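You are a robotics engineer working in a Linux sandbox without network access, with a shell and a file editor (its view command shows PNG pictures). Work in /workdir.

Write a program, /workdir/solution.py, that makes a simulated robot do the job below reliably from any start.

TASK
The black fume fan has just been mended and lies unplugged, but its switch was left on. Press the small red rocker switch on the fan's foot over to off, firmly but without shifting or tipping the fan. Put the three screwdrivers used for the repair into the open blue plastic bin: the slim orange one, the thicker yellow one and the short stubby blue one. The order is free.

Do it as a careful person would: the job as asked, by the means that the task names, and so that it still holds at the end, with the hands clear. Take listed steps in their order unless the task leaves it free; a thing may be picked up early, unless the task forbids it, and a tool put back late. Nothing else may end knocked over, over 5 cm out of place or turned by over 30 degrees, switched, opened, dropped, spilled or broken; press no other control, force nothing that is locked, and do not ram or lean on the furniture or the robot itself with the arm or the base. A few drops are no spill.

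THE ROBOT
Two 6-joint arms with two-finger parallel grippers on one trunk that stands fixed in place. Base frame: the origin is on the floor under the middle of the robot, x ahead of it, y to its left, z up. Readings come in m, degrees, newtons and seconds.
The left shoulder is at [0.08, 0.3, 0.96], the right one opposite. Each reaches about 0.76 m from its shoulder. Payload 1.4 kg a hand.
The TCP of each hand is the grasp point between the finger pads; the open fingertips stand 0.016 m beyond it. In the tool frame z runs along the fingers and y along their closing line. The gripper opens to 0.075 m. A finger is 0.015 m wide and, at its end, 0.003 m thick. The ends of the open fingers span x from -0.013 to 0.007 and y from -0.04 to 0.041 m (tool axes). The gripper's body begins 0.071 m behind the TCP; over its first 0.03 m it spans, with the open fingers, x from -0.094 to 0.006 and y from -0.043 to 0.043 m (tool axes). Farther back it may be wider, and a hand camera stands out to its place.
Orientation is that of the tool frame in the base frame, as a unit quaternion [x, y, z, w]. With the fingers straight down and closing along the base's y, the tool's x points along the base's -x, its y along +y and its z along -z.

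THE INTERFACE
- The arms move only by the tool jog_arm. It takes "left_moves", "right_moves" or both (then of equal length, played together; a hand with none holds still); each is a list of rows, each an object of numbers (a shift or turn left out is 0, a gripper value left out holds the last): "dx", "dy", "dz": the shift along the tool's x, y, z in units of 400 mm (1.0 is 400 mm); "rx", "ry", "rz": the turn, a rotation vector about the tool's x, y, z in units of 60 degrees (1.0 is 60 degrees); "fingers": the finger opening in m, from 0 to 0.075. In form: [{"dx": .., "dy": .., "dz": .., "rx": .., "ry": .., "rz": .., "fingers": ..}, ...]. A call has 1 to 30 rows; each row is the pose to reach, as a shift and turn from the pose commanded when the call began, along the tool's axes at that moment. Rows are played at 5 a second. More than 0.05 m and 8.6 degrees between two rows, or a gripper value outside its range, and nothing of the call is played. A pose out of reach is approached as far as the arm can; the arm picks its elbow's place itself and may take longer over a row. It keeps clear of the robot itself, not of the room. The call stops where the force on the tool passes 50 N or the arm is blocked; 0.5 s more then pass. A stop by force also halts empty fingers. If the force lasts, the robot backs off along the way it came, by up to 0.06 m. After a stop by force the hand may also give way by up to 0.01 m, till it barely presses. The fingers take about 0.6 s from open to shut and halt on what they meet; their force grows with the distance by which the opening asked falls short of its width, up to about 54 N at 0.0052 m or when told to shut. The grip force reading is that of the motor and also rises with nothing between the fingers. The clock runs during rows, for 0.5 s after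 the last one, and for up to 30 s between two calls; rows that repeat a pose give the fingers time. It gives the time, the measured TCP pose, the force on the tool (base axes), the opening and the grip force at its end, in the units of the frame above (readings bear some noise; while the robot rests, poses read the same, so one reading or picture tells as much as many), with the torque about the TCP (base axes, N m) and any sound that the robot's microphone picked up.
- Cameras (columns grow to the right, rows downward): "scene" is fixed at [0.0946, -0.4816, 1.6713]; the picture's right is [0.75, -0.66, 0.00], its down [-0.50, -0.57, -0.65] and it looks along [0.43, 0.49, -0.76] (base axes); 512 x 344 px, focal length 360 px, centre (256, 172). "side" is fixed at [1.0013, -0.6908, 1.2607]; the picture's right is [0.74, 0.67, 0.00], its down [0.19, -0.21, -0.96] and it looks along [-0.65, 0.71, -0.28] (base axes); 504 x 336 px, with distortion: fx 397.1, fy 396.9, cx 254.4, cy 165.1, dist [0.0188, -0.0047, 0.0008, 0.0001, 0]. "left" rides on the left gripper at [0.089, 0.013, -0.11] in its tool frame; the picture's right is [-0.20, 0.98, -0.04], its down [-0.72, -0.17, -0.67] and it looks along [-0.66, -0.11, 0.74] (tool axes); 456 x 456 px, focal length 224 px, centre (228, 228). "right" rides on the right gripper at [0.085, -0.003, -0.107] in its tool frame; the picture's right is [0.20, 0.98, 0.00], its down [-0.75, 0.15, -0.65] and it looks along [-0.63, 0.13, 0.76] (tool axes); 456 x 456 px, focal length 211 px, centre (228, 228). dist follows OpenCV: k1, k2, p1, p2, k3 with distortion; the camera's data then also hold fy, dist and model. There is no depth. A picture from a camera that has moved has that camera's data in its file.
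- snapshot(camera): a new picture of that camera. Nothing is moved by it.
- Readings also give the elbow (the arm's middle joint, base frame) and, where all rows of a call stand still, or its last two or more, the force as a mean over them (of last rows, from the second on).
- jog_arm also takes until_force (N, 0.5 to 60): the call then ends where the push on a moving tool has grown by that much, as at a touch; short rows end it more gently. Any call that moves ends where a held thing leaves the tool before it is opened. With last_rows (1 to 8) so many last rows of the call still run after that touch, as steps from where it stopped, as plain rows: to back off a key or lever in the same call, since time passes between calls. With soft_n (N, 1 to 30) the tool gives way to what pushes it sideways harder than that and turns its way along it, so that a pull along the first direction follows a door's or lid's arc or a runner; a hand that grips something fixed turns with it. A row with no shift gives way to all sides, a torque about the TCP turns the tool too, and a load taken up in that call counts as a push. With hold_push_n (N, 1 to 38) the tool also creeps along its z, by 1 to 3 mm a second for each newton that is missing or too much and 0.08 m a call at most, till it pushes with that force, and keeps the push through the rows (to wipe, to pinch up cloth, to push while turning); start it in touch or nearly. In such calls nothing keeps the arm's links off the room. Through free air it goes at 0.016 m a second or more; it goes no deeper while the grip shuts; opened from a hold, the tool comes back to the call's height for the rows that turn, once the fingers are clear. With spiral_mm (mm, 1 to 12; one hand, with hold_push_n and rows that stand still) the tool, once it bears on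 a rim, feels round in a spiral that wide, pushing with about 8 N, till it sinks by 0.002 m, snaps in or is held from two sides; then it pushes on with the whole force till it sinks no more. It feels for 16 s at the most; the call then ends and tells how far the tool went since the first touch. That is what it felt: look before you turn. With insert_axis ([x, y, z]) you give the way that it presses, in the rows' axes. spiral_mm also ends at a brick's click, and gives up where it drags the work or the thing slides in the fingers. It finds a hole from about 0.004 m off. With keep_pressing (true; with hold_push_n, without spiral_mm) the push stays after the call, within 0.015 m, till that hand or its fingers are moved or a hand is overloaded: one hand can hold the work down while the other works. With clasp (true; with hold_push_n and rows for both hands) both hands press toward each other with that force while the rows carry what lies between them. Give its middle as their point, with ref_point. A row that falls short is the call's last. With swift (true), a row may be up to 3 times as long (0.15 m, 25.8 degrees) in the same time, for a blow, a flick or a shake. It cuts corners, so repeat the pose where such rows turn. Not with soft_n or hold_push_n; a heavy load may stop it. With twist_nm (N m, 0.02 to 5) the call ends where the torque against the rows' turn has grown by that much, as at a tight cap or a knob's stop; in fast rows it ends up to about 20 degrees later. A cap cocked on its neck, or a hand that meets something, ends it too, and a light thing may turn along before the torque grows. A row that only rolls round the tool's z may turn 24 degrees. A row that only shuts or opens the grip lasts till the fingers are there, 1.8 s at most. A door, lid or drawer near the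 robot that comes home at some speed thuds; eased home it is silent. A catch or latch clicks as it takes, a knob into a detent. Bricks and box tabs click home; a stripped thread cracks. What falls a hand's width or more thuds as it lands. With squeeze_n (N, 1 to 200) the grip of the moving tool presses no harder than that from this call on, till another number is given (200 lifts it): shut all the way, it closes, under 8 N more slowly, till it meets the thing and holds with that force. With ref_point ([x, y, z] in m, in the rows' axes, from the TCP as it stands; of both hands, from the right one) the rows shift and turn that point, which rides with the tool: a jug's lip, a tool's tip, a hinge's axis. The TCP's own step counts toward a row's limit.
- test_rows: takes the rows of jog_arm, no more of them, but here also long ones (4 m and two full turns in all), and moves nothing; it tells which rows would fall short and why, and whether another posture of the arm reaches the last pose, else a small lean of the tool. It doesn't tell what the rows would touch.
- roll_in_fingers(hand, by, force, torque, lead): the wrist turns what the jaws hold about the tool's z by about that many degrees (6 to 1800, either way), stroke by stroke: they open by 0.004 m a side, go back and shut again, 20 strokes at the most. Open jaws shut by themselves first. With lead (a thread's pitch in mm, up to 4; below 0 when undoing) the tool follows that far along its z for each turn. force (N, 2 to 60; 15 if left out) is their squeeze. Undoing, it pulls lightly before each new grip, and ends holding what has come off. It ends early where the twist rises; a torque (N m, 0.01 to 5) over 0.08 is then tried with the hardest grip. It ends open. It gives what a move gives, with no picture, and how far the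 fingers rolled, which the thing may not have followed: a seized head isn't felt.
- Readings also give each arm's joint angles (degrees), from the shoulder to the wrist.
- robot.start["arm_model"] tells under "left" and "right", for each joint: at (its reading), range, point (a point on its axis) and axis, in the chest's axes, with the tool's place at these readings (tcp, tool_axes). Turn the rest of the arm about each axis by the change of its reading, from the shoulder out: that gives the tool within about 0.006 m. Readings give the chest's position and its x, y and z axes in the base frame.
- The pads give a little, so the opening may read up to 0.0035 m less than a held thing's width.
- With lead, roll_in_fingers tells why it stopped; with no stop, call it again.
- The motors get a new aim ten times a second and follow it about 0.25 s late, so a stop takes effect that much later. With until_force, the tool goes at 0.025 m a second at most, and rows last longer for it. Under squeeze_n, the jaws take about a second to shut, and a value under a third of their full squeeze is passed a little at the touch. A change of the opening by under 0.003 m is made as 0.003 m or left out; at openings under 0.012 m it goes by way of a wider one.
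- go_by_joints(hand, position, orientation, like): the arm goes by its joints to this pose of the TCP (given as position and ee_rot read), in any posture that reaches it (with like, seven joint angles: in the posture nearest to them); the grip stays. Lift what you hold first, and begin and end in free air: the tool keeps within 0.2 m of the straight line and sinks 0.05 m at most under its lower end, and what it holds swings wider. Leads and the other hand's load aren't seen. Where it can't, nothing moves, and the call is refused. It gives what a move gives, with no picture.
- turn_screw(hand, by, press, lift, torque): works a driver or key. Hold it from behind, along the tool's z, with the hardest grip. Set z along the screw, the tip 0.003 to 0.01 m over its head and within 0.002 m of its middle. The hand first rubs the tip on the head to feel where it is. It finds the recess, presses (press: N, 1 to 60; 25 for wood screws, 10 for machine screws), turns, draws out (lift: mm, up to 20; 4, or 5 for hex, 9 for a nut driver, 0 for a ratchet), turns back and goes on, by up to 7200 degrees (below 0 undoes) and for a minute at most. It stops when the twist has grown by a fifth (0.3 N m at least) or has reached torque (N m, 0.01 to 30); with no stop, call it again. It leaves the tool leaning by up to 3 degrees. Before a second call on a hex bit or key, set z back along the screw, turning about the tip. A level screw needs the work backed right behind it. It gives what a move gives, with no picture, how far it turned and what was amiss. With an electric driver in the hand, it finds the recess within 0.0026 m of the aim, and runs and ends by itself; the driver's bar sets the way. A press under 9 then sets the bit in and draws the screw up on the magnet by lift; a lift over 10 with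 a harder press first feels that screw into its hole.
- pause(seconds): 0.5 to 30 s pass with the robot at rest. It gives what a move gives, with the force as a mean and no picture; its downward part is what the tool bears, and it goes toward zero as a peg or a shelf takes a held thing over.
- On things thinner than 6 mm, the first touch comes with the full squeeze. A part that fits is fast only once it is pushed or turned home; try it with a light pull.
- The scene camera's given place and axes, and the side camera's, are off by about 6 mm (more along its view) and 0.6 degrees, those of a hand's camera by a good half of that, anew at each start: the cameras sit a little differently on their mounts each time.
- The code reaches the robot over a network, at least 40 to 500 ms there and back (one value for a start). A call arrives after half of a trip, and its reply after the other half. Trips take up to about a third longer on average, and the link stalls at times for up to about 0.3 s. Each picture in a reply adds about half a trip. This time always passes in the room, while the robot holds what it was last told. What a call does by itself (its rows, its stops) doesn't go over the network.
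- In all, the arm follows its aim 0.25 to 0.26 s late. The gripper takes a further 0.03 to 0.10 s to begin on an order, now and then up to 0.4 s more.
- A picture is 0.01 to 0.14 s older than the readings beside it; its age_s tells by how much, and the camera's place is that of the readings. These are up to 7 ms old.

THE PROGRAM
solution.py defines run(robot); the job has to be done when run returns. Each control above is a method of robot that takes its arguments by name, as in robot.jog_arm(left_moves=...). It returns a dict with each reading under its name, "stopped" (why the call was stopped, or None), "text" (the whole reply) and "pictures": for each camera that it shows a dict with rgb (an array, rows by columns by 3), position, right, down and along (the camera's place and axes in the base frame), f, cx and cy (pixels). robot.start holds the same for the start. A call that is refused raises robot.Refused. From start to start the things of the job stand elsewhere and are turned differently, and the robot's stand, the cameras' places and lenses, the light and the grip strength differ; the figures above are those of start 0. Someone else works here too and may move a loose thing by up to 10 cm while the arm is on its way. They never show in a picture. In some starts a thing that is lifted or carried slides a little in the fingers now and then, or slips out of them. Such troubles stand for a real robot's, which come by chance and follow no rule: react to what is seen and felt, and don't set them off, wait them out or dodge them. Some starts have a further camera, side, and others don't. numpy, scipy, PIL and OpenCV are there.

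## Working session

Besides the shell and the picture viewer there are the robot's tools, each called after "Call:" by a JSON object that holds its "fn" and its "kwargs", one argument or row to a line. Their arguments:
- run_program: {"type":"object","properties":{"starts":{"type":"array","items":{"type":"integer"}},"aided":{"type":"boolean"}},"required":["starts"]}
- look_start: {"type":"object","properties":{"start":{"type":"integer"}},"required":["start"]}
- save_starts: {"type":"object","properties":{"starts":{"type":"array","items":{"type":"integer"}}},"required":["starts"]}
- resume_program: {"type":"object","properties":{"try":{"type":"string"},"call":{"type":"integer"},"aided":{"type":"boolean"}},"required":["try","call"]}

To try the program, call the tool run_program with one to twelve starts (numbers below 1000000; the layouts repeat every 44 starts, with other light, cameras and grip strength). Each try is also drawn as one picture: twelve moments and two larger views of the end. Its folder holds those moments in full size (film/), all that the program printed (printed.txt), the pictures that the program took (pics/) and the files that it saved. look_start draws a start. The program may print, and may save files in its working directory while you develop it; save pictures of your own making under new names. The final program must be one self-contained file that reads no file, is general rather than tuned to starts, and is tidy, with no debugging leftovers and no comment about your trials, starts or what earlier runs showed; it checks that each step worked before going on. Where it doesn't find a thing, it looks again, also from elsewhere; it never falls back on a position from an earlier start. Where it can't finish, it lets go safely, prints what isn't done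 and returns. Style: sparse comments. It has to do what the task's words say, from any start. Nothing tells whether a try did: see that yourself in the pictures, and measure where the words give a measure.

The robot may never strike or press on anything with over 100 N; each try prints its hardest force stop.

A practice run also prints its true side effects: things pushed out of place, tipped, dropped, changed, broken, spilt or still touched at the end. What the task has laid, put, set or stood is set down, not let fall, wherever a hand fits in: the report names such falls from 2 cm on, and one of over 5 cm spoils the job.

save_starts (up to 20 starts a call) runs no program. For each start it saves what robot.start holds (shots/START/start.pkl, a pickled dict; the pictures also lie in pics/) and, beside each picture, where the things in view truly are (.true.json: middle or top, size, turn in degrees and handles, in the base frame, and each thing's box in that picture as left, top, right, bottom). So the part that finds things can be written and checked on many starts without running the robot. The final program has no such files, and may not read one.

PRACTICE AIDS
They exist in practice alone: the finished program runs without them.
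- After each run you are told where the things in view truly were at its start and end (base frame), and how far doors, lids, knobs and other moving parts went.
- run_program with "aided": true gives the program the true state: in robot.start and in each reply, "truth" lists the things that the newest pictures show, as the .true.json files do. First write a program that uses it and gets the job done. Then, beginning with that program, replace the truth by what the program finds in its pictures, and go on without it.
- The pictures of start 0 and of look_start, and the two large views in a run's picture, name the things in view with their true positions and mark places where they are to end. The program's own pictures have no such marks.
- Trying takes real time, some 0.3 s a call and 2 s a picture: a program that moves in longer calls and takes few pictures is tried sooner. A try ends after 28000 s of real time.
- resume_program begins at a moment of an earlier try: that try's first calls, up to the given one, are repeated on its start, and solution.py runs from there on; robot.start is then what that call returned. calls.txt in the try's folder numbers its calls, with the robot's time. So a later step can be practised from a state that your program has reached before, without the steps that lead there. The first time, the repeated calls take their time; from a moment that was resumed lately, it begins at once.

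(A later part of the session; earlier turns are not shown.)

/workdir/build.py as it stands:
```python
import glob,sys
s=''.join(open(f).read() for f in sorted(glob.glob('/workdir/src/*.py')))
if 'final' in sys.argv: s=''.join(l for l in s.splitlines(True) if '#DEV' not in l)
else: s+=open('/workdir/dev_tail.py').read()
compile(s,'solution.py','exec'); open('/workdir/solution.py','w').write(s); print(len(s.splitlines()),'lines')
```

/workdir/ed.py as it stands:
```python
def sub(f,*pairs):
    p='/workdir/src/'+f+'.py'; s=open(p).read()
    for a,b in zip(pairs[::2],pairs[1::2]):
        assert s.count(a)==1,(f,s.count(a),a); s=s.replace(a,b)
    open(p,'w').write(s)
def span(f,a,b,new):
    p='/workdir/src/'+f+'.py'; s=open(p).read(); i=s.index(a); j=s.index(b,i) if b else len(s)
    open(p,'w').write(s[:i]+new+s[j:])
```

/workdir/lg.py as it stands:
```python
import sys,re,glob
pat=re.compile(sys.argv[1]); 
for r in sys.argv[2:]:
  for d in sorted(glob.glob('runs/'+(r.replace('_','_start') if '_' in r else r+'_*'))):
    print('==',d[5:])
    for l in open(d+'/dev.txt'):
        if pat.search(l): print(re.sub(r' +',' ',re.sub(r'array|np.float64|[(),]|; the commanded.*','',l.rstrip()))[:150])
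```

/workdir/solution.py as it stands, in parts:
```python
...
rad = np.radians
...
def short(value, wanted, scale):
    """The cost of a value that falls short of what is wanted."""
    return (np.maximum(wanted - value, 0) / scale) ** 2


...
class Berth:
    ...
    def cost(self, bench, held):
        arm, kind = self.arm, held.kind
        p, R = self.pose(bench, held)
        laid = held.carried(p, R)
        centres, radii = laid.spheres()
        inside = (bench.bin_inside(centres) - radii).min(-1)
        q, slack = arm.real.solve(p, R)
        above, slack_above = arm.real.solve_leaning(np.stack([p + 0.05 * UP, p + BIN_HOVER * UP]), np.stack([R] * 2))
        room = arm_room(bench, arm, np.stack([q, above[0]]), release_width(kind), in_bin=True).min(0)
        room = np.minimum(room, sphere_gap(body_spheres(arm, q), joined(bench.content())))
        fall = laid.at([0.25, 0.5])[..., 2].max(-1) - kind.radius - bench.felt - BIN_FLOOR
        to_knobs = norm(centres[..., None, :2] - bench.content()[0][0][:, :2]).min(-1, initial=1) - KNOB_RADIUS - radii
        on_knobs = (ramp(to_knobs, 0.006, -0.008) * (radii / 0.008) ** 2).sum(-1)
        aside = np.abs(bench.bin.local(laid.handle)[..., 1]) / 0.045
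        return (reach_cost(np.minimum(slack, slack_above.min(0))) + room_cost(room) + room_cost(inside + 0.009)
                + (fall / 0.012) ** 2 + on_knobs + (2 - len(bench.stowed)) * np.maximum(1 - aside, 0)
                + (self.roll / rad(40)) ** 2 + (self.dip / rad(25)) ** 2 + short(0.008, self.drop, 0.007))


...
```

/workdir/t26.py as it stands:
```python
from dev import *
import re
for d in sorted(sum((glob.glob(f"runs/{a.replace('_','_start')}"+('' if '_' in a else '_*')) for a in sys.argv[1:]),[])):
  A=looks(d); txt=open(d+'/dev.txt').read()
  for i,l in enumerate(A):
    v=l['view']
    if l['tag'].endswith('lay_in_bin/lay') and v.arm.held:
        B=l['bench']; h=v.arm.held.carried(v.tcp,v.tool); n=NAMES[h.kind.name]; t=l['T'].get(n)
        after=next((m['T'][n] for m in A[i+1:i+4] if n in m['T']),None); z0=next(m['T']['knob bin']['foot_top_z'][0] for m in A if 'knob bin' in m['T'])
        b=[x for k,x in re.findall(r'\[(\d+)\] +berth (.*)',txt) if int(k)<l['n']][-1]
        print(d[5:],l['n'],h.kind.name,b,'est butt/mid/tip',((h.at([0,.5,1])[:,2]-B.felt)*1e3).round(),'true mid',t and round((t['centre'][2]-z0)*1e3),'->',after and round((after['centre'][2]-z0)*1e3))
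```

Call:
{"fn": "run_program", "kwargs": {
  "starts": [89,91,99,100,54,58,60,65,71,108],
  "aided": true
}}

```text
start 89: the program ran to its end; ended at 474 s after 233 calls; force stops 0; side effects: none; picture: runs/025_start89/film.png
truly, at the start (base frame, m): fume fan switch middle [0.517, 0.278, 0.883], turned to 12.0 degrees (shut -12.0, open 12.0); fume fan middle [0.543, 0.335, 0.933], turned -79.0 degrees; flat screwdriver middle [0.666, 0.081, 0.863], turned 75.0 degrees; knob bin middle [0.599, -0.205, 0.918], turned 161.0 degrees; stubby screwdriver middle [0.567, 0.038, 0.871], turned 85.0 degrees; cross-head screwdriver middle [0.683, -0.017, 0.87], turned 5.0 degrees; skirted knob middle [0.56, -0.209, 0.867], turned 177.0 degrees; dome knob middle [0.595, -0.222, 0.869], turned 130.0 degrees; dome knob middle [0.578, -0.165, 0.869], turned 36.0 degrees; barrel knob middle [0.606, -0.183, 0.866], turned -11.0 degrees; barrel knob middle [0.627, -0.225, 0.866], turned 83.0 degrees; barrel knob middle [0.593, -0.125, 0.866], turned -105.0 degrees; skirted knob middle [0.64, -0.193, 0.867], turned -58.0 degrees; skirted knob middle [0.619, -0.139, 0.867], turned -152.0 degrees; dome knob middle [0.655, -0.158, 0.869], turned 161.0 degrees; fan rotor middle [0.543, 0.335, 0.94], turned to -0.0 degrees (shut 0.0, open 360.0)
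truly, at the end (base frame, m): fume fan middle [0.543, 0.335, 0.933], turned -79.0 degrees; flat screwdriver middle [0.62, -0.198, 0.873], turned -118.0 degrees; knob bin middle [0.599, -0.205, 0.918], turned 161.0 degrees; stubby screwdriver middle [0.613, -0.245, 0.875], turned 66.0 degrees; cross-head screwdriver middle [0.566, -0.208, 0.873], turned 57.0 degrees; fume fan cord middle [0.609, 0.388, 0.923]; skirted knob middle [0.548, -0.197, 0.867], turned 169.0 degrees; fume fan plug middle [0.624, 0.411, 0.875], turned -77.0 degrees; dome knob middle [0.596, -0.222, 0.869], turned 130.0 degrees; dome knob middle [0.578, -0.165, 0.869], turned 36.0 degrees; barrel knob middle [0.604, -0.183, 0.866], turned -11.0 degrees; barrel knob middle [0.635, -0.233, 0.866], turned 81.0 degrees
truly, parts that move: fume fan switch turns from -12 (shut) to 12 (open) degrees: 12 at the start, -12 to 12 on the way, -12 at the end; fan rotor turns from 0 (shut) to 360 (open) degrees: -0 at the start, -0 to -0 on the way, -0 at the end; range dial turns from 0 (shut) to 240 (open) degrees: 0 at the start, 0 to 0 on the way, 0 at the end

start 91: the program ran to its end; ended at 436 s after 221 calls; force stops 0; side effects: none; picture: runs/025_start91/film.png
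truly, at the start (base frame, m): fume fan middle [0.606, 0.204, 0.87], turned -101.0 degrees; flat screwdriver middle [0.734, 0.055, 0.805], turned 58.0 degrees; knob bin middle [0.548, -0.244, 0.856], turned -179.0 degrees; stubby screwdriver middle [0.51, -0.003, 0.813], turned 112.0 degrees; cross-head screwdriver middle [0.673, -0.08, 0.812], turned 0.0 degrees; skirted knob middle [0.513, -0.261, 0.809], turned -163.0 degrees; dome knob middle [0.514, -0.215, 0.811], turned 56.0 degrees; dome knob middle [0.55, -0.261, 0.811], turned 150.0 degrees; barrel knob middle [0.546, -0.222, 0.808], turned 9.0 degrees; barrel knob middle [0.514, -0.174, 0.808], turned -85.0 degrees; barrel knob middle [0.581, -0.253, 0.808], turned 103.0 degrees; skirted knob middle [0.543, -0.178, 0.809], turned -132.0 degrees; skirted knob middle [0.582, -0.219, 0.809], turned -38.0 degrees; fan rotor middle [0.606, 0.204, 0.876], turned to 0.0 degrees (shut 0.0, open 360.0); dome knob middle [0.584, -0.183, 0.811], turned -179.0 degrees; fume fan cord middle [0.653, 0.297, 0.822]
truly, at the end (base frame, m): fume fan switch middle [0.565, 0.163, 0.824], turned to -12.0 degrees (shut -12.0, open 12.0); fume fan middle [0.606, 0.204, 0.87], turned -101.0 degrees; flat screwdriver middle [0.527, -0.245, 0.822], turned 93.0 degrees; knob bin middle [0.548, -0.245, 0.856], turned -179.0 degrees; stubby screwdriver middle [0.565, -0.284, 0.817], turned 91.0 degrees; cross-head screwdriver middle [0.562, -0.251, 0.823], turned -94.0 degrees; skirted knob middle [0.513, -0.261, 0.809], turned -163.0 degrees; dome knob middle [0.514, -0.215, 0.811], turned 56.0 degrees; barrel knob middle [0.526, -0.239, 0.808], turned 15.0 degrees; dome knob middle [0.55, -0.262, 0.811], turned 150.0 degrees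; barrel knob middle [0.514, -0.174, 0.808], turned -85.0 degrees; fan rotor middle [0.606, 0.204, 0.876], turned to 0.0 degrees (shut 0.0, open 360.0); skirted knob middle [0.542, -0.177, 0.809], turned -132.0 degrees; barrel knob middle [0.586, -0.252, 0.808], turned 100.0 degrees; skirted knob middle [0.582, -0.219, 0.809], turned -38.0 degrees
truly, parts that move: fan rotor turns from 0 (shut) to 360 (open) degrees: 0 at the start, 0 to 0 on the way, 0 at the end; fume fan switch turns from -12 (shut) to 12 (open) degrees: 12 at the start, -12 to 12 on the way, -12 at the end

start 99: the program ran to its end; ended at 511 s after 237 calls; force stops 0; side effects: none; picture: runs/025_start99/film.png
truly, at the start (base frame, m): fume fan middle [0.607, 0.191, 0.831], turned -88.0 degrees; flat screwdriver middle [0.787, 0.0, 0.763], turned 9.0 degrees; knob bin middle [0.58, -0.38, 0.811], turned -3.0 degrees; stubby screwdriver middle [0.512, 0.052, 0.771], turned 33.0 degrees; cross-head screwdriver middle [0.634, -0.096, 0.767], turned 2.0 degrees; barrel knob middle [0.547, -0.368, 0.766], turned -81.0 degrees; skirted knob middle [0.544, -0.403, 0.766], turned 138.0 degrees; dome knob middle [0.579, -0.362, 0.769], turned -34.0 degrees; dome knob middle [0.539, -0.44, 0.769], turned -3.0 degrees; fan rotor middle [0.607, 0.191, 0.838], turned to 0.0 degrees (shut 0.0, open 360.0); barrel knob middle [0.58, -0.402, 0.766], turned -175.0 degrees; fume fan plug middle [0.622, 0.315, 0.777], turned -89.0 degrees; skirted knob middle [0.616, -0.365, 0.766], turned 13.0 degrees; skirted knob middle [0.58, -0.448, 0.766], turned 44.0 degrees; dome knob middle [0.612, -0.412, 0.769], turned -128.0 degrees; fume fan cord middle [0.653, 0.247, 0.799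]
truly, at the end (base frame, m): fume fan switch middle [0.574, 0.146, 0.783], turned to -12.0 degrees (shut -12.0, open 12.0); fume fan middle [0.607, 0.191, 0.831], turned -88.0 degrees; flat screwdriver middle [0.598, -0.385, 0.774], turned 80.0 degrees; knob bin middle [0.578, -0.379, 0.811], turned -2.0 degrees; stubby screwdriver middle [0.591, -0.341, 0.774], turned -90.0 degrees; cross-head screwdriver middle [0.53, -0.386, 0.773], turned -102.0 degrees; skirted knob middle [0.538, -0.419, 0.766], turned 129.0 degrees; dome knob middle [0.538, -0.44, 0.769], turned -2.0 degrees; barrel knob middle [0.555, -0.387, 0.766], turned -96.0 degrees; dome knob middle [0.577, -0.361, 0.769], turned -33.0 degrees; barrel knob middle [0.574, -0.399, 0.766], turned -174.0 degrees; skirted knob middle [0.569, -0.447, 0.766], turned 42.0 degrees
truly, parts that move: fan rotor turns from 0 (shut) to 360 (open) degrees: 0 at the start, 0 to 0 on the way, 0 at the end; fume fan switch turns from -12 (shut) to 12 (open) degrees: 12 at the start, -12 to 12 on the way, -12 at the end; range dial turns from 0 (shut) to 240 (open) degrees: 0 at the start, 0 to 0 on the way, 0 at the end

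start 100: the program ran to its end; ended at 519 s after 252 calls; force stops 0; side effects: none; picture: runs/025_start100/film.png
truly, at the start (base frame, m): fume fan switch middle [0.619, 0.214, 0.914], turned to 12.0 degrees (shut -12.0, open 12.0); fume fan middle [0.643, 0.27, 0.964], turned -76.0 degrees; flat screwdriver middle [0.716, 0.132, 0.894], turned 22.0 degrees; knob bin middle [0.555, -0.25, 0.948], turned -169.0 degrees; stubby screwdriver middle [0.51, 0.138, 0.903], turned 31.0 degrees; cross-head screwdriver middle [0.677, 0.017, 0.903], turned 3.0 degrees; barrel knob middle [0.549, -0.226, 0.897], turned 19.0 degrees; dome knob middle [0.56, -0.268, 0.901], turned 160.0 degrees; barrel knob middle [0.59, -0.254, 0.897], turned 113.0 degrees; skirted knob middle [0.585, -0.216, 0.898], turned -28.0 degrees; fume fan cord middle [0.645, 0.346, 0.938]; fan rotor middle [0.643, 0.27, 0.97], turned to -0.0 degrees (shut 0.0, open 360.0); fume fan plug middle [0.623, 0.456, 0.908], turned -65.0 degrees
truly, at the end (base frame, m): fume fan switch middle [0.62, 0.215, 0.914], turned to -12.0 degrees (shut -12.0, open 12.0); fume fan middle [0.643, 0.27, 0.964], turned -76.0 degrees; flat screwdriver middle [0.534, -0.248, 0.898], turned 99.0 degrees; knob bin middle [0.553, -0.25, 0.948], turned -170.0 degrees; stubby screwdriver middle [0.587, -0.278, 0.907], turned 91.0 degrees; cross-head screwdriver middle [0.566, -0.239, 0.906], turned -88.0 degrees; dome knob middle [0.556, -0.269, 0.901], turned 157.0 degrees; barrel knob middle [0.546, -0.227, 0.897], turned 17.0 degrees; fan rotor middle [0.643, 0.27, 0.97], turned to -0.0 degrees (shut 0.0, open 360.0); barrel knob middle [0.606, -0.253, 0.897], turned 112.0 degrees; fume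 fan cord middle [0.645, 0.346, 0.938]; fume fan plug middle [0.623, 0.456, 0.908], turned -65.0 degrees
truly, parts that move: fume fan switch turns from -12 (shut) to 12 (open) degrees: 12 at the start, -12 to 12 on the way, -12 at the end; fan rotor turns from 0 (shut) to 360 (open) degrees: -0 at the start, -0 to -0 on the way, -0 at the end; range dial turns from 0 (shut) to 240 (open) degrees: 0 at the start, 0 to 0 on the way, 0 at the end

start 54: the program ran to its end; ended at 650 s after 318 calls; force stops 0; side effects: none; picture: runs/025_start54/film.png
truly, at the start (base frame, m): fume fan middle [0.625, 0.202, 0.909], turned -82.0 degrees; flat screwdriver middle [0.529, 0.049, 0.837], turned -119.0 degrees; knob bin middle [0.641, -0.324, 0.887], turned -14.0 degrees; stubby screwdriver middle [0.511, 0.161, 0.846], turned -83.0 degrees; cross-head screwdriver middle [0.71, -0.05, 0.844], turned 7.0 degrees; dome knob middle [0.591, -0.372, 0.842], turned -14.0 degrees; skirted knob middle [0.603, -0.339, 0.84], turned 127.0 degrees; barrel knob middle [0.612, -0.307, 0.84], turned -92.0 degrees; fume fan plug middle [0.638, 0.326, 0.848], turned -87.0 degrees; fume fan cord middle [0.641, 0.288, 0.862]; barrel knob middle [0.637, -0.345, 0.84], turned 174.0 degrees; fan rotor middle [0.625, 0.202, 0.916], turned to -0.0 degrees (shut 0.0, open 360.0); dome knob middle [0.644, -0.307, 0.842], turned -45.0 degrees; skirted knob middle [0.629, -0.388, 0.84], turned 33.0 degrees; roll of copper tape middle [0.781, 0.215, 0.853], turned -74.0 degrees; preamp battery middle [0.828, 0.304, 0.838], turned 160.0 degrees
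truly, at the end (base frame, m): fume fan switch middle [0.595, 0.154, 0.858], turned to -12.0 degrees (shut -12.0, open 12.0); fume fan middle [0.625, 0.202, 0.909], turned -82.0 degrees; flat screwdriver middle [0.626, -0.344, 0.854], turned 62.0 degrees; knob bin middle [0.641, -0.324, 0.887], turned -14.0 degrees; stubby screwdriver middle [0.666, -0.295, 0.848], turned -106.0 degrees; cross-head screwdriver middle [0.666, -0.349, 0.861], turned 72.0 degrees; dome knob middle [0.59, -0.371, 0.842], turned -14.0 degrees; skirted knob middle [0.603, -0.339, 0.84], turned 127.0 degrees; barrel knob middle [0.612, -0.307, 0.84], turned -92.0 degrees; fume fan plug middle [0.638, 0.326, 0.848], turned -87.0 degrees; skirted knob middle [0.63, -0.388, 0.84], turned 33.0 degrees; fume fan cord middle [0.641, 0.288, 0.862]; barrel knob middle [0.636, -0.346, 0.84], turned 173.0 degrees
truly, parts that move: fan rotor turns from 0 (shut) to 360 (open) degrees: -0 at the start, -0 to -0 on the way, -0 at the end; fume fan switch turns from -12 (shut) to 12 (open) degrees: 12 at the start, -12 to 12 on the way, -12 at the end; range dial turns from 0 (shut) to 240 (open) degrees: 0 at the start, 0 to 0 on the way, 0 at the end

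start 58: the program ran to its end; ended at 429 s after 192 calls; force stops 0; side effects: none; picture: runs/025_start58/film.png
truly, at the start (base frame, m): fume fan switch middle [0.604, 0.163, 0.801], turned to 12.0 degrees (shut -12.0, open 12.0); fume fan middle [0.636, 0.208, 0.846], turned -90.0 degrees; flat screwdriver middle [0.682, 0.037, 0.784], turned -116.0 degrees; knob bin middle [0.592, -0.279, 0.833], turned 2.0 degrees; stubby screwdriver middle [0.538, -0.023, 0.791], turned 25.0 degrees; cross-head screwdriver middle [0.699, -0.079, 0.79], turned 4.0 degrees; skirted knob middle [0.559, -0.305, 0.787], turned 143.0 degrees; dome knob middle [0.558, -0.341, 0.789], turned 2.0 degrees; barrel knob middle [0.56, -0.27, 0.787], turned -76.0 degrees; dome knob middle [0.59, -0.261, 0.789], turned -29.0 degrees; barrel knob middle [0.594, -0.301, 0.787], turned -170.0 degrees; skirted knob middle [0.598, -0.346, 0.787], turned 49.0 degrees; dome knob middle [0.625, -0.308, 0.789], turned -123.0 degrees; skirted knob middle [0.626, -0.261, 0.787], turned 18.0 degrees; barrel knob middle [0.626, -0.35, 0.787], turned 96.0 degrees; fume fan plug middle [0.634, 0.329, 0.794], turned -76.0 degrees
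truly, at the end (base frame, m): fume fan switch middle [0.605, 0.163, 0.801], turned to -12.0 degrees (shut -12.0, open 12.0); fume fan middle [0.636, 0.208, 0.846], turned -90.0 degrees; flat screwdriver middle [0.586, -0.273, 0.793], turned -85.0 degrees; knob bin middle [0.592, -0.279, 0.833], turned 2.0 degrees; stubby screwdriver middle [0.611, -0.236, 0.795], turned -84.0 degrees; cross-head screwdriver middle [0.619, -0.28, 0.797], turned 80.0 degrees; dome knob middle [0.558, -0.341, 0.789], turned 2.0 degrees; barrel knob middle [0.543, -0.273, 0.787], turned -76.0 degrees; skirted knob middle [0.559, -0.305, 0.787], turned 143.0 degrees; skirted knob middle [0.589, -0.345, 0.787], turned 46.0 degrees
truly, parts that move: fume fan switch turns from -12 (shut) to 12 (open) degrees: 12 at the start, -12 to 12 on the way, -12 at the end; fan rotor turns from 0 (shut) to 360 (open) degrees: 0 at the start, 0 to 0 on the way, 0 at the end

start 60: the program ran to its end; ended at 462 s after 226 calls; force stops 0; side effects: none; picture: runs/025_start60/film.png
truly, at the start (base frame, m): fume fan switch middle [0.605, 0.163, 0.873], turned to 12.0 degrees (shut -12.0, open 12.0); fume fan middle [0.638, 0.216, 0.921], turned -89.0 degrees; flat screwdriver middle [0.656, 0.0, 0.853], turned 169.0 degrees; knob bin middle [0.551, -0.341, 0.906], turned -107.0 degrees; stubby screwdriver middle [0.515, 0.117, 0.862], turned -165.0 degrees; cross-head screwdriver middle [0.693, -0.068, 0.86], turned 2.0 degrees; barrel knob middle [0.468, -0.352, 0.857], turned -13.0 degrees; skirted knob middle [0.482, -0.324, 0.857], turned -60.0 degrees; dome knob middle [0.5, -0.285, 0.86], turned -107.0 degrees; dome knob middle [0.511, -0.365, 0.86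], turned 128.0 degrees; barrel knob middle [0.528, -0.335, 0.857], turned 81.0 degrees; skirted knob middle [0.536, -0.299, 0.857], turned 34.0 degrees; fume fan plug middle [0.649, 0.351, 0.865], turned -80.0 degrees; fume fan cord middle [0.654, 0.307, 0.879]; fan rotor middle [0.638, 0.216, 0.928], turned to 0.0 degrees (shut 0.0, open 360.0); barrel knob middle [0.57, -0.311, 0.857], turned 175.0 degrees
truly, at the end (base frame, m): fume fan switch middle [0.605, 0.163, 0.873], turned to -12.0 degrees (shut -12.0, open 12.0); fume fan middle [0.639, 0.216, 0.921], turned -89.0 degrees; flat screwdriver middle [0.541, -0.317, 0.866], turned -17.0 degrees; knob bin middle [0.551, -0.34, 0.906], turned -106.0 degrees; stubby screwdriver middle [0.587, -0.366, 0.865], turned 160.0 degrees; cross-head screwdriver middle [0.566, -0.321, 0.859], turned 173.0 degrees; barrel knob middle [0.469, -0.352, 0.857], turned -12.0 degrees; skirted knob middle [0.482, -0.324, 0.857], turned -59.0 degrees; dome knob middle [0.511, -0.365, 0.86], turned 129.0 degrees; dome knob middle [0.5, -0.284, 0.86], turned -106.0 degrees; barrel knob middle [0.529, -0.336, 0.857], turned 82.0 degrees; skirted knob middle [0.537, -0.298, 0.857], turned 35.0 degrees; dome knob middle [0.569, -0.346, 0.86], turned -138.0 degrees; barrel knob middle [0.569, -0.299, 0.857], turned 175.0 degrees; fan rotor middle [0.638, 0.216, 0.928], turned to 0.0 degrees (shut 0.0, open 360.0); fume fan plug middle [0.649, 0.351, 0.865], turned -80.0 degrees
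truly, parts that move: fume fan switch turns from -12 (shut) to 12 (open) degrees: 12 at the start, -12 to 12 on the way, -12 at the end; fan rotor turns from 0 (shut) to 360 (open) degrees: 0 at the start, 0 to 0 on the way, 0 at the end

start 65: the program ran to its end; ended at 552 s after 243 calls; force stops 0; side effects: none; picture: runs/025_start65/film.png
truly, at the start (base frame, m): fume fan switch middle [0.625, 0.212, 0.768], turned to 12.0 degrees (shut -12.0, open 12.0); fume fan middle [0.654, 0.26, 0.813], turned -86.0 degrees; flat screwdriver middle [0.5, 0.032, 0.751], turned -124.0 degrees; knob bin middle [0.613, -0.277, 0.796], turned 7.0 degrees; stubby screwdriver middle [0.663, 0.132, 0.76], turned -19.0 degrees; cross-head screwdriver middle [0.703, -0.032, 0.757], turned 4.0 degrees; skirted knob middle [0.583, -0.305, 0.754], turned 148.0 degrees; barrel knob middle [0.58, -0.271, 0.753], turned -71.0 degrees; dome knob middle [0.585, -0.343, 0.756], turned 7.0 degrees; barrel knob middle [0.616, -0.299, 0.753], turned -165.0 degrees; fan rotor middle [0.654, 0.26, 0.819], turned to 0.0 degrees (shut 0.0, open 360.0); skirted knob middle [0.644, -0.256, 0.754], turned 23.0 degrees; barrel knob middle [0.652, -0.345, 0.753], turned 101.0 degrees; fume fan plug middle [0.663, 0.38, 0.764], turned -86.0 degrees; fume fan cord middle [0.692, 0.321, 0.789]; roll of copper tape middle [0.769, 0.226, 0.765], turned -55.0 degrees
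truly, at the end (base frame, m): fume fan switch middle [0.626, 0.212, 0.768], turned to -12.0 degrees (shut -12.0, open 12.0); fume fan middle [0.654, 0.26, 0.813], turned -86.0 degrees; flat screwdriver middle [0.564, -0.29, 0.754], turned -90.0 degrees; knob bin middle [0.613, -0.277, 0.796], turned 7.0 degrees; stubby screwdriver middle [0.615, -0.244, 0.763], turned -84.0 degrees; cross-head screwdriver middle [0.658, -0.273, 0.761], turned -83.0 degrees
truly, parts that move: fume fan switch turns from -12 (shut) to 12 (open) degrees: 12 at the start, -12 to 12 on the way, -12 at the end; fan rotor turns from 0 (shut) to 360 (open) degrees: 0 at the start, 0 to 0 on the way, 0 at the end; range dial turns from 0 (shut) to 240 (open) degrees: 0 at the start, 0 to 0 on the way, 0 at the end

start 71: the program ran to its end; ended at 528 s after 250 calls; force stops 0; side effects: cross-head screwdriver was let fall 3 cm into its place; picture: runs/025_start71/film.png
truly, at the start (base frame, m): fume fan switch middle [0.566, 0.112, 0.882], turned to 12.0 degrees (shut -12.0, open 12.0); fume fan middle [0.594, 0.164, 0.928], turned -85.0 degrees; flat screwdriver middle [0.486, -0.079, 0.864], turned 106.0 degrees; knob bin middle [0.526, -0.41, 0.917], turned 102.0 degrees; stubby screwdriver middle [0.566, 0.025, 0.873], turned -176.0 degrees; cross-head screwdriver middle [0.624, -0.107, 0.871], turned -2.0 degrees; fume fan plug middle [0.588, 0.289, 0.873], turned -75.0 degrees; fume fan cord middle [0.632, 0.252, 0.909]; fan rotor middle [0.594, 0.164, 0.934], turned to 0.0 degrees (shut 0.0, open 360.0); roll of copper tape middle [0.717, 0.109, 0.881], turned -83.0 degrees; bass neck middle [0.736, 0.615, 0.877], turned -92.0 degrees
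truly, at the end (base frame, m): fume fan switch middle [0.567, 0.112, 0.882], turned to -12.0 degrees (shut -12.0, open 12.0); fume fan middle [0.594, 0.164, 0.928], turned -85.0 degrees; flat screwdriver middle [0.538, -0.435, 0.875], turned -160.0 degrees; knob bin middle [0.526, -0.41, 0.917], turned 102.0 degrees; stubby screwdriver middle [0.499, -0.433, 0.877], turned 8.0 degrees; cross-head screwdriver middle [0.532, -0.393, 0.875], turned 13.0 degrees; skirted knob middle [0.59, -0.393, 0.868], turned 149.0 degrees; fume fan plug middle [0.588, 0.289, 0.873], turned -75.0 degrees; fan rotor middle [0.594, 0.164, 0.934], turned to 0.0 degrees (shut 0.0, open 360.0); fume fan cord middle [0.632, 0.252, 0.909]
truly, parts that move: fume fan switch turns from -12 (shut) to 12 (open) degrees: 12 at the start, -12 to 12 on the way, -12 at the end; fan rotor turns from 0 (shut) to 360 (open) degrees: 0 at the start, 0 to 0 on the way, 0 at the end; range dial turns from 0 (shut) to 240 (open) degrees: 0 at the start, 0 to 0 on the way, 0 at the end; zero knob turns from -120 (shut) to 120 (open) degrees: -0 at the start, -0 to -0 on the way, -0 at the end

start 108: the program ran to its end; ended at 483 s after 201 calls; force stops 0; side effects: none; picture: runs/025_start108/film.png
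truly, at the start (base frame, m): fume fan switch middle [0.584, 0.171, 0.889], turned to 12.0 degrees (shut -12.0, open 12.0); fume fan middle [0.618, 0.217, 0.938], turned -89.0 degrees; flat screwdriver middle [0.546, 0.01, 0.87], turned 1.0 degrees; knob bin middle [0.504, -0.304, 0.923], turned 166.0 degrees; stubby screwdriver middle [0.521, 0.113, 0.88], turned 71.0 degrees; cross-head screwdriver middle [0.648, -0.084, 0.877], turned 0.0 degrees; dome knob middle [0.501, -0.322, 0.877], turned 135.0 degrees; barrel knob middle [0.532, -0.321, 0.874], turned 88.0 degrees; skirted knob middle [0.543, -0.286, 0.875], turned -53.0 degrees; fan rotor middle [0.618, 0.217, 0.944], turned to 0.0 degrees (shut 0.0, open 360.0); dome knob middle [0.555, -0.248, 0.877], turned 166.0 degrees; fume fan plug middle [0.645, 0.355, 0.883], turned -105.0 degrees; fume fan cord middle [0.669, 0.29, 0.923]; roll of copper tape middle [0.78, 0.162, 0.888], turned -118.0 degrees; spare pickup middle [0.823, 0.284, 0.872], turned -57.0 degrees
truly, at the end (base frame, m): fume fan switch middle [0.584, 0.171, 0.889], turned to -12.0 degrees (shut -12.0, open 12.0); fume fan middle [0.618, 0.217, 0.938], turned -89.0 degrees; flat screwdriver middle [0.534, -0.3, 0.892], turned -89.0 degrees; knob bin middle [0.504, -0.304, 0.923], turned 166.0 degrees; stubby screwdriver middle [0.516, -0.349, 0.884], turned 72.0 degrees; cross-head screwdriver middle [0.524, -0.28, 0.876], turned 61.0 degrees; barrel knob middle [0.539, -0.323, 0.874], turned 87.0 degrees; skirted knob middle [0.515, -0.231, 0.875], turned -146.0 degrees; dome knob middle [0.557, -0.248, 0.877], turned 165.0 degrees; fan rotor middle [0.618, 0.217, 0.944], turned to 0.0 degrees (shut 0.0, open 360.0); fume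 fan plug middle [0.645, 0.355, 0.883], turned -105.0 degrees; fume fan cord middle [0.669, 0.29, 0.923]
truly, parts that move: fume fan switch turns from -12 (shut) to 12 (open) degrees: 12 at the start, -12 to 12 on the way, -12 at the end; fan rotor turns from 0 (shut) to 360 (open) degrees: 0 at the start, 0 to 0 on the way, 0 at the end; range dial turns from 0 (shut) to 240 (open) degrees: 0 at the start, 0 to 0 on the way, 0 at the end
```

```bash
cd /workdir && python lg.py 'FAIL|stopped|SLID|MOVED|reach' 025 | cut -c1-130 | tr '\n' ' ' | sed 's/== /\n/g'; echo; OMP_NUM_THREADS=1 python t26.py 025 | awk '{d=$(NF-2)-$NF; if (d>22) print}'; python lg.py 'direct|berth|down|grip|spot' 025_71 025_54
```

```text
025_start100 
025_start108 
025_start54 [76] !! stopped stopped in row 9 right hand: the held thing left the tool [76] FAILED the stubby screwdriver slipped out of the fingers 
025_start58 
025_start60 [113] FAILED the yellow screwdriver is not where it was 
025_start65 
025_start71 [48] FAILED the stubby screwdriver is not where it was 
025_start89 
025_start91 
025_start99 [155] !! stopped stopped in row 9 right hand: the held thing left the tool [155] FAILED the orange screwdriver slipped out of the fingers 
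025_start100 242 orange 8.7 0.0 0.3 (8, 5, 0) 5 est butt/mid/tip [42. 34. 25.] true mid 34 -> 11
025_start54 308 orange 25.8 0.7 0.2 (168, 4, -11) 10 est butt/mid/tip [63. 57. 52.] true mid 52 -> 24
025_start58 182 orange 10.4 -0.4 -0.3 (3, 1, 1) -16 est butt/mid/tip [44. 44. 43.] true mid 42 -> 16
025_start65 234 orange 13.4 0.4 -0.3 (0, 0, 0) 4 est butt/mid/tip [39. 39. 39.] true mid 33 -> 10
025_start71 197 yellow 15.5 0.3 0.4 (-1, 3, 11) -7 est butt/mid/tip [49. 47. 44.] true mid 47 -> 16
025_start89 162 yellow 20.5 -0.3 -0.3 (-1, 25, -9) -17 est butt/mid/tip [74. 38.  2.] true mid 43 -> 18
== 025_start71
[42] stubby direct 29.2 0.27 36 16 180 ideal 4.5 1 0 easy right 1.5 0.28 40 4 183
[60] stubby direct 24.4 0.22 30 0 180 ideal 6.3 12 0 easy left 0.4 0.28 20 -2 179
[74] grip 34.3 of 32.2 [0.8 0.7 4.9]
[76] spot 8.0 0.46 0.05 79 2 -6
[81] down 2 [-0.9 0.1 2.2] 32.7
[85] stubby direct 5.3 0.24 13 -1 0 ideal 3.9 -12 0 easy left 0.0 0.25 0 0 0
[108] grip 35.0 of 33.0 [-1.2 1.6 4.9]
[110] berth 6.4 -0.7 -0.3 -2 17 -9 7
[118] berth 6.4 -0.7 -0.3 -1 17 -9 5
[129] down 6 [ 1.2 -0.9 6.1] 32.0
[138] yellow direct 16.4 0.16 21 8 0 ideal 12.7 15 0 easy right 0.5 0.16 24 1 0
[156] grip 27.1 of 26.0 [ 1.1 -1. 4.7]
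[158] spot 0.2 0.56 -0.25 -7 2 0
[163] down 4 [2.2 0.4 3.9] 26.7
[167] yellow direct 13.2 0.27 7 -8 0 ideal 15.7 18 0 easy right 0.0 0.16 0 0 0
[184] grip 28.4 of 25.3 [2. 2.3 5.1]
[186] berth 15.5 0.3 0.4 -1 3 11 -7
[196] down -2 [-1.5 1.1 -2.1] 28.1
[205] orange direct 11.7 0.32 0 1 180 ideal 16.8 24 0 easy right 0.0 0.27 0 0 180
[220] grip 19.1 of 15.7 [-3.6 -1.1 4.7]
[222] berth 13.2 0.1 -0.7 185 5 19 7
[229] berth 13.0 0.4 -0.7 188 4 19 -4
[240] down 2 [-1.1 -0.6 1.6] 18.5
== 025_start54
[58] stubby direct 20.2 0.25 44 -15 180 ideal 19.9 41 180 easy left 0.0 0.25 0 0 0
[74] grip 35.3 of 32.8 [1.6 0.9 5.3]
[87] stubby direct 22.4 0.23 44 -18 180 ideal 18.4 31 180 easy left 0.0 0.24 0 0 0
[102] grip 30.8 of 33.0 [-3.4 3.2 4.8]
[104] spot 5.8 0.54 -0.05 -131 2 24
[111] down 2 [-3.5 4.9 2. ] 30.0
[115] stubby direct 18.6 0.24 45 -8 180 ideal 20.5 30 180 easy right 0.5 0.28 25 -1 179
[129] grip 30.2 of 33.0 [2.1 0.6 5.6]
[131] berth 19.2 -0.7 0.3 -13 8 17 -9
[138] berth 19.2 -0.7 0.3 -14 9 16 -5
[150] down -1 [-1.2 -1.5 -0.8] 29.4
[159] yellow direct 46.5 0.16 45 16 0 ideal 21.4 28 0 easy right 1.5 0.15 43 2 1
[172] grip 24.6 of 26.0 [1.2 0.8 5.4]
[174] spot 0.6 0.63 -0.10 -3 2 0
[180] down 3 [ 1.5 -0.3 2.8] 23.8
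[184] yellow direct 45.8 0.15 43 16 0 ideal 24.1 14 0 easy right 0.5 0.15 24 1 0
[197] grip 24.9 of 26.0 [ 1.2 -0.5 5. ]
[199] spot 1.4 0.56 -0.09 85 3 -3
[204] down 3 [ 0.9 -0.1 3.2] 24.1
[208] yellow direct 23.5 0.31 13 -7 0 ideal 24.7 20 0 easy right 0.1 0.15 9 -2 1
[224] grip 24.1 of 24.6 [ 2.2 -0.6 4.9]
[226] berth 21.3 0.4 0.6 179 -16 -31 7
[236] down 8 [ 2.5 -1.6 8.3] 19.9
[245] orange direct 37.2 0.15 39 -15 180 ideal 28.2 -12 180 easy left 0.2 0.31 -2 4 -1
[262] grip 16.5 of 16.0 [0. 2.2 4.7]
[264] spot 1.3 0.55 0.01 85 1 -11
[272] down 3 [0.7 2.6 2.6] 15.7
[276] orange direct 27.3 0.15 -14 15 180 ideal 28.2 41 0 easy right 0.1 0.15 -8 1 181
[293] grip 18.2 of 18.8 [1.5 0.7 5.7]
[295] berth 25.8 0.7 0.2 168 4 -11 10
[307] down 2 [-0.3 -0.4 1.8] 16.2
```

```bash
cd /workdir && cat > e.py <<'E'
from ed import *
sub('f_plan','''                + (fall / 0.012) ** 2 + on_knobs + (2 - len(bench.stowed)) * np.maximum(1 - aside, 0)
                + (self.roll / rad(40)) ** 2 + (self.dip / rad(25)) ** 2 + short(0.008, self.drop, 0.007))
''','''                + (fall / 0.012) ** 2 + short(0.038, fall, 0.003) + short(0.008, self.drop, 0.007)
                + on_knobs + (2 - len(bench.stowed)) * np.maximum(1 - aside, 0)
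                + (self.roll / rad(40)) ** 2 + (self.dip / rad(25)) ** 2)
''')
E
python e.py; python build.py final; python unused.py | tail -1; grep -nE "dev\(|dbg|DEV|truth|open\(|pickle|print\(|tru\(" solution.py; grep -n "# " solution.py | grep -v -- "-----"; tail -48 solution.py
```

```text
1702 lines
undefined {'refusal'}
1702:        print(f"Not done: {name} ({troubles[name][-1]}).")
25:TROUBLES = Failed, ValueError  # a fit raises the latter when a picture gives it nothing to go by
142:        self.errors = np.zeros(7)  # offsets of the six joints, and the hand's droop at the wrist
517:    height: float  # as the cameras see it from above
521:    felt: float = None  # the height as the working hand finds it
742:# Test marks round a handle's outline: the slice, the angle from the shaft's way, and the gap to the outline.
755:    def stretched(v, factor):  # along the axis, so that the handle's slices become spheres
1178:PLAY = rad([0.2, 0.5, 0.45, 0.45, 0.35, 0.3])  # by which friction leaves each joint short of its aim
1179:STIFFNESS = np.array([80, 80, 80, 10, 10, 10])  # N m a radian
1354:    # -- getting about
1380:    # -- looking
1476:    # -- the switch
1522:    # -- the screwdrivers
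1544:            stilt = (opening / 2 - kind.radius) * abs(R[2, 1])  # a leaning hand stands higher while it is open
1660:    # -- the whole
            self.look_round()
            if kind in bench.lying:
                raise Failed(f"the {kind.name} screwdriver did not stay in the bin")
        bench.stowed[kind] = place

    # -- the whole

    def free_hands(self):
        """Lift the hands clear, and set down what they still hold."""
        for arm in self.robot.arms:
            with suppress(Failed):
                self.withdraw(arm)
            if arm.held:
                self.lay_on_bench(arm, Grasp(arm, 0.25, 0, 0, 0))

    def undone(self):
        stowed = self.bench.stowed if self.bench else {}
        steps = {} if self.fan_off else {"switch the fan off": self.switch_off}
        return steps | {f"put the {kind.name} screwdriver into the bin": partial(self.stow, kind)
                        for kind in KINDS if kind not in stowed}

    def work(self):
        """Try the steps, turning to another when one keeps failing; gives the troubles met with each."""
        troubles = {name: [] for name in self.undone()}
        while steps := {name: step for name, step in self.undone().items() if len(troubles[name]) < 6}:
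            name = min(steps, key=lambda name: len(troubles[name]) // 2)
            try:
                if self.bench is None:
                    self.survey()
                self.free_hands()
                steps[name]()
            except TROUBLES as trouble:
                troubles[name].append(trouble)
                if self.bench:
                    with suppress(*TROUBLES):
                        self.free_hands()
                        self.look_round()
        return troubles


def run(robot):
    job = Job(robot)
    troubles = job.work()
    for arm in job.robot.arms:
        with suppress(Failed):
            job.park(arm)
    for name in job.undone():
        print(f"Not done: {name} ({troubles[name][-1]}).")
```

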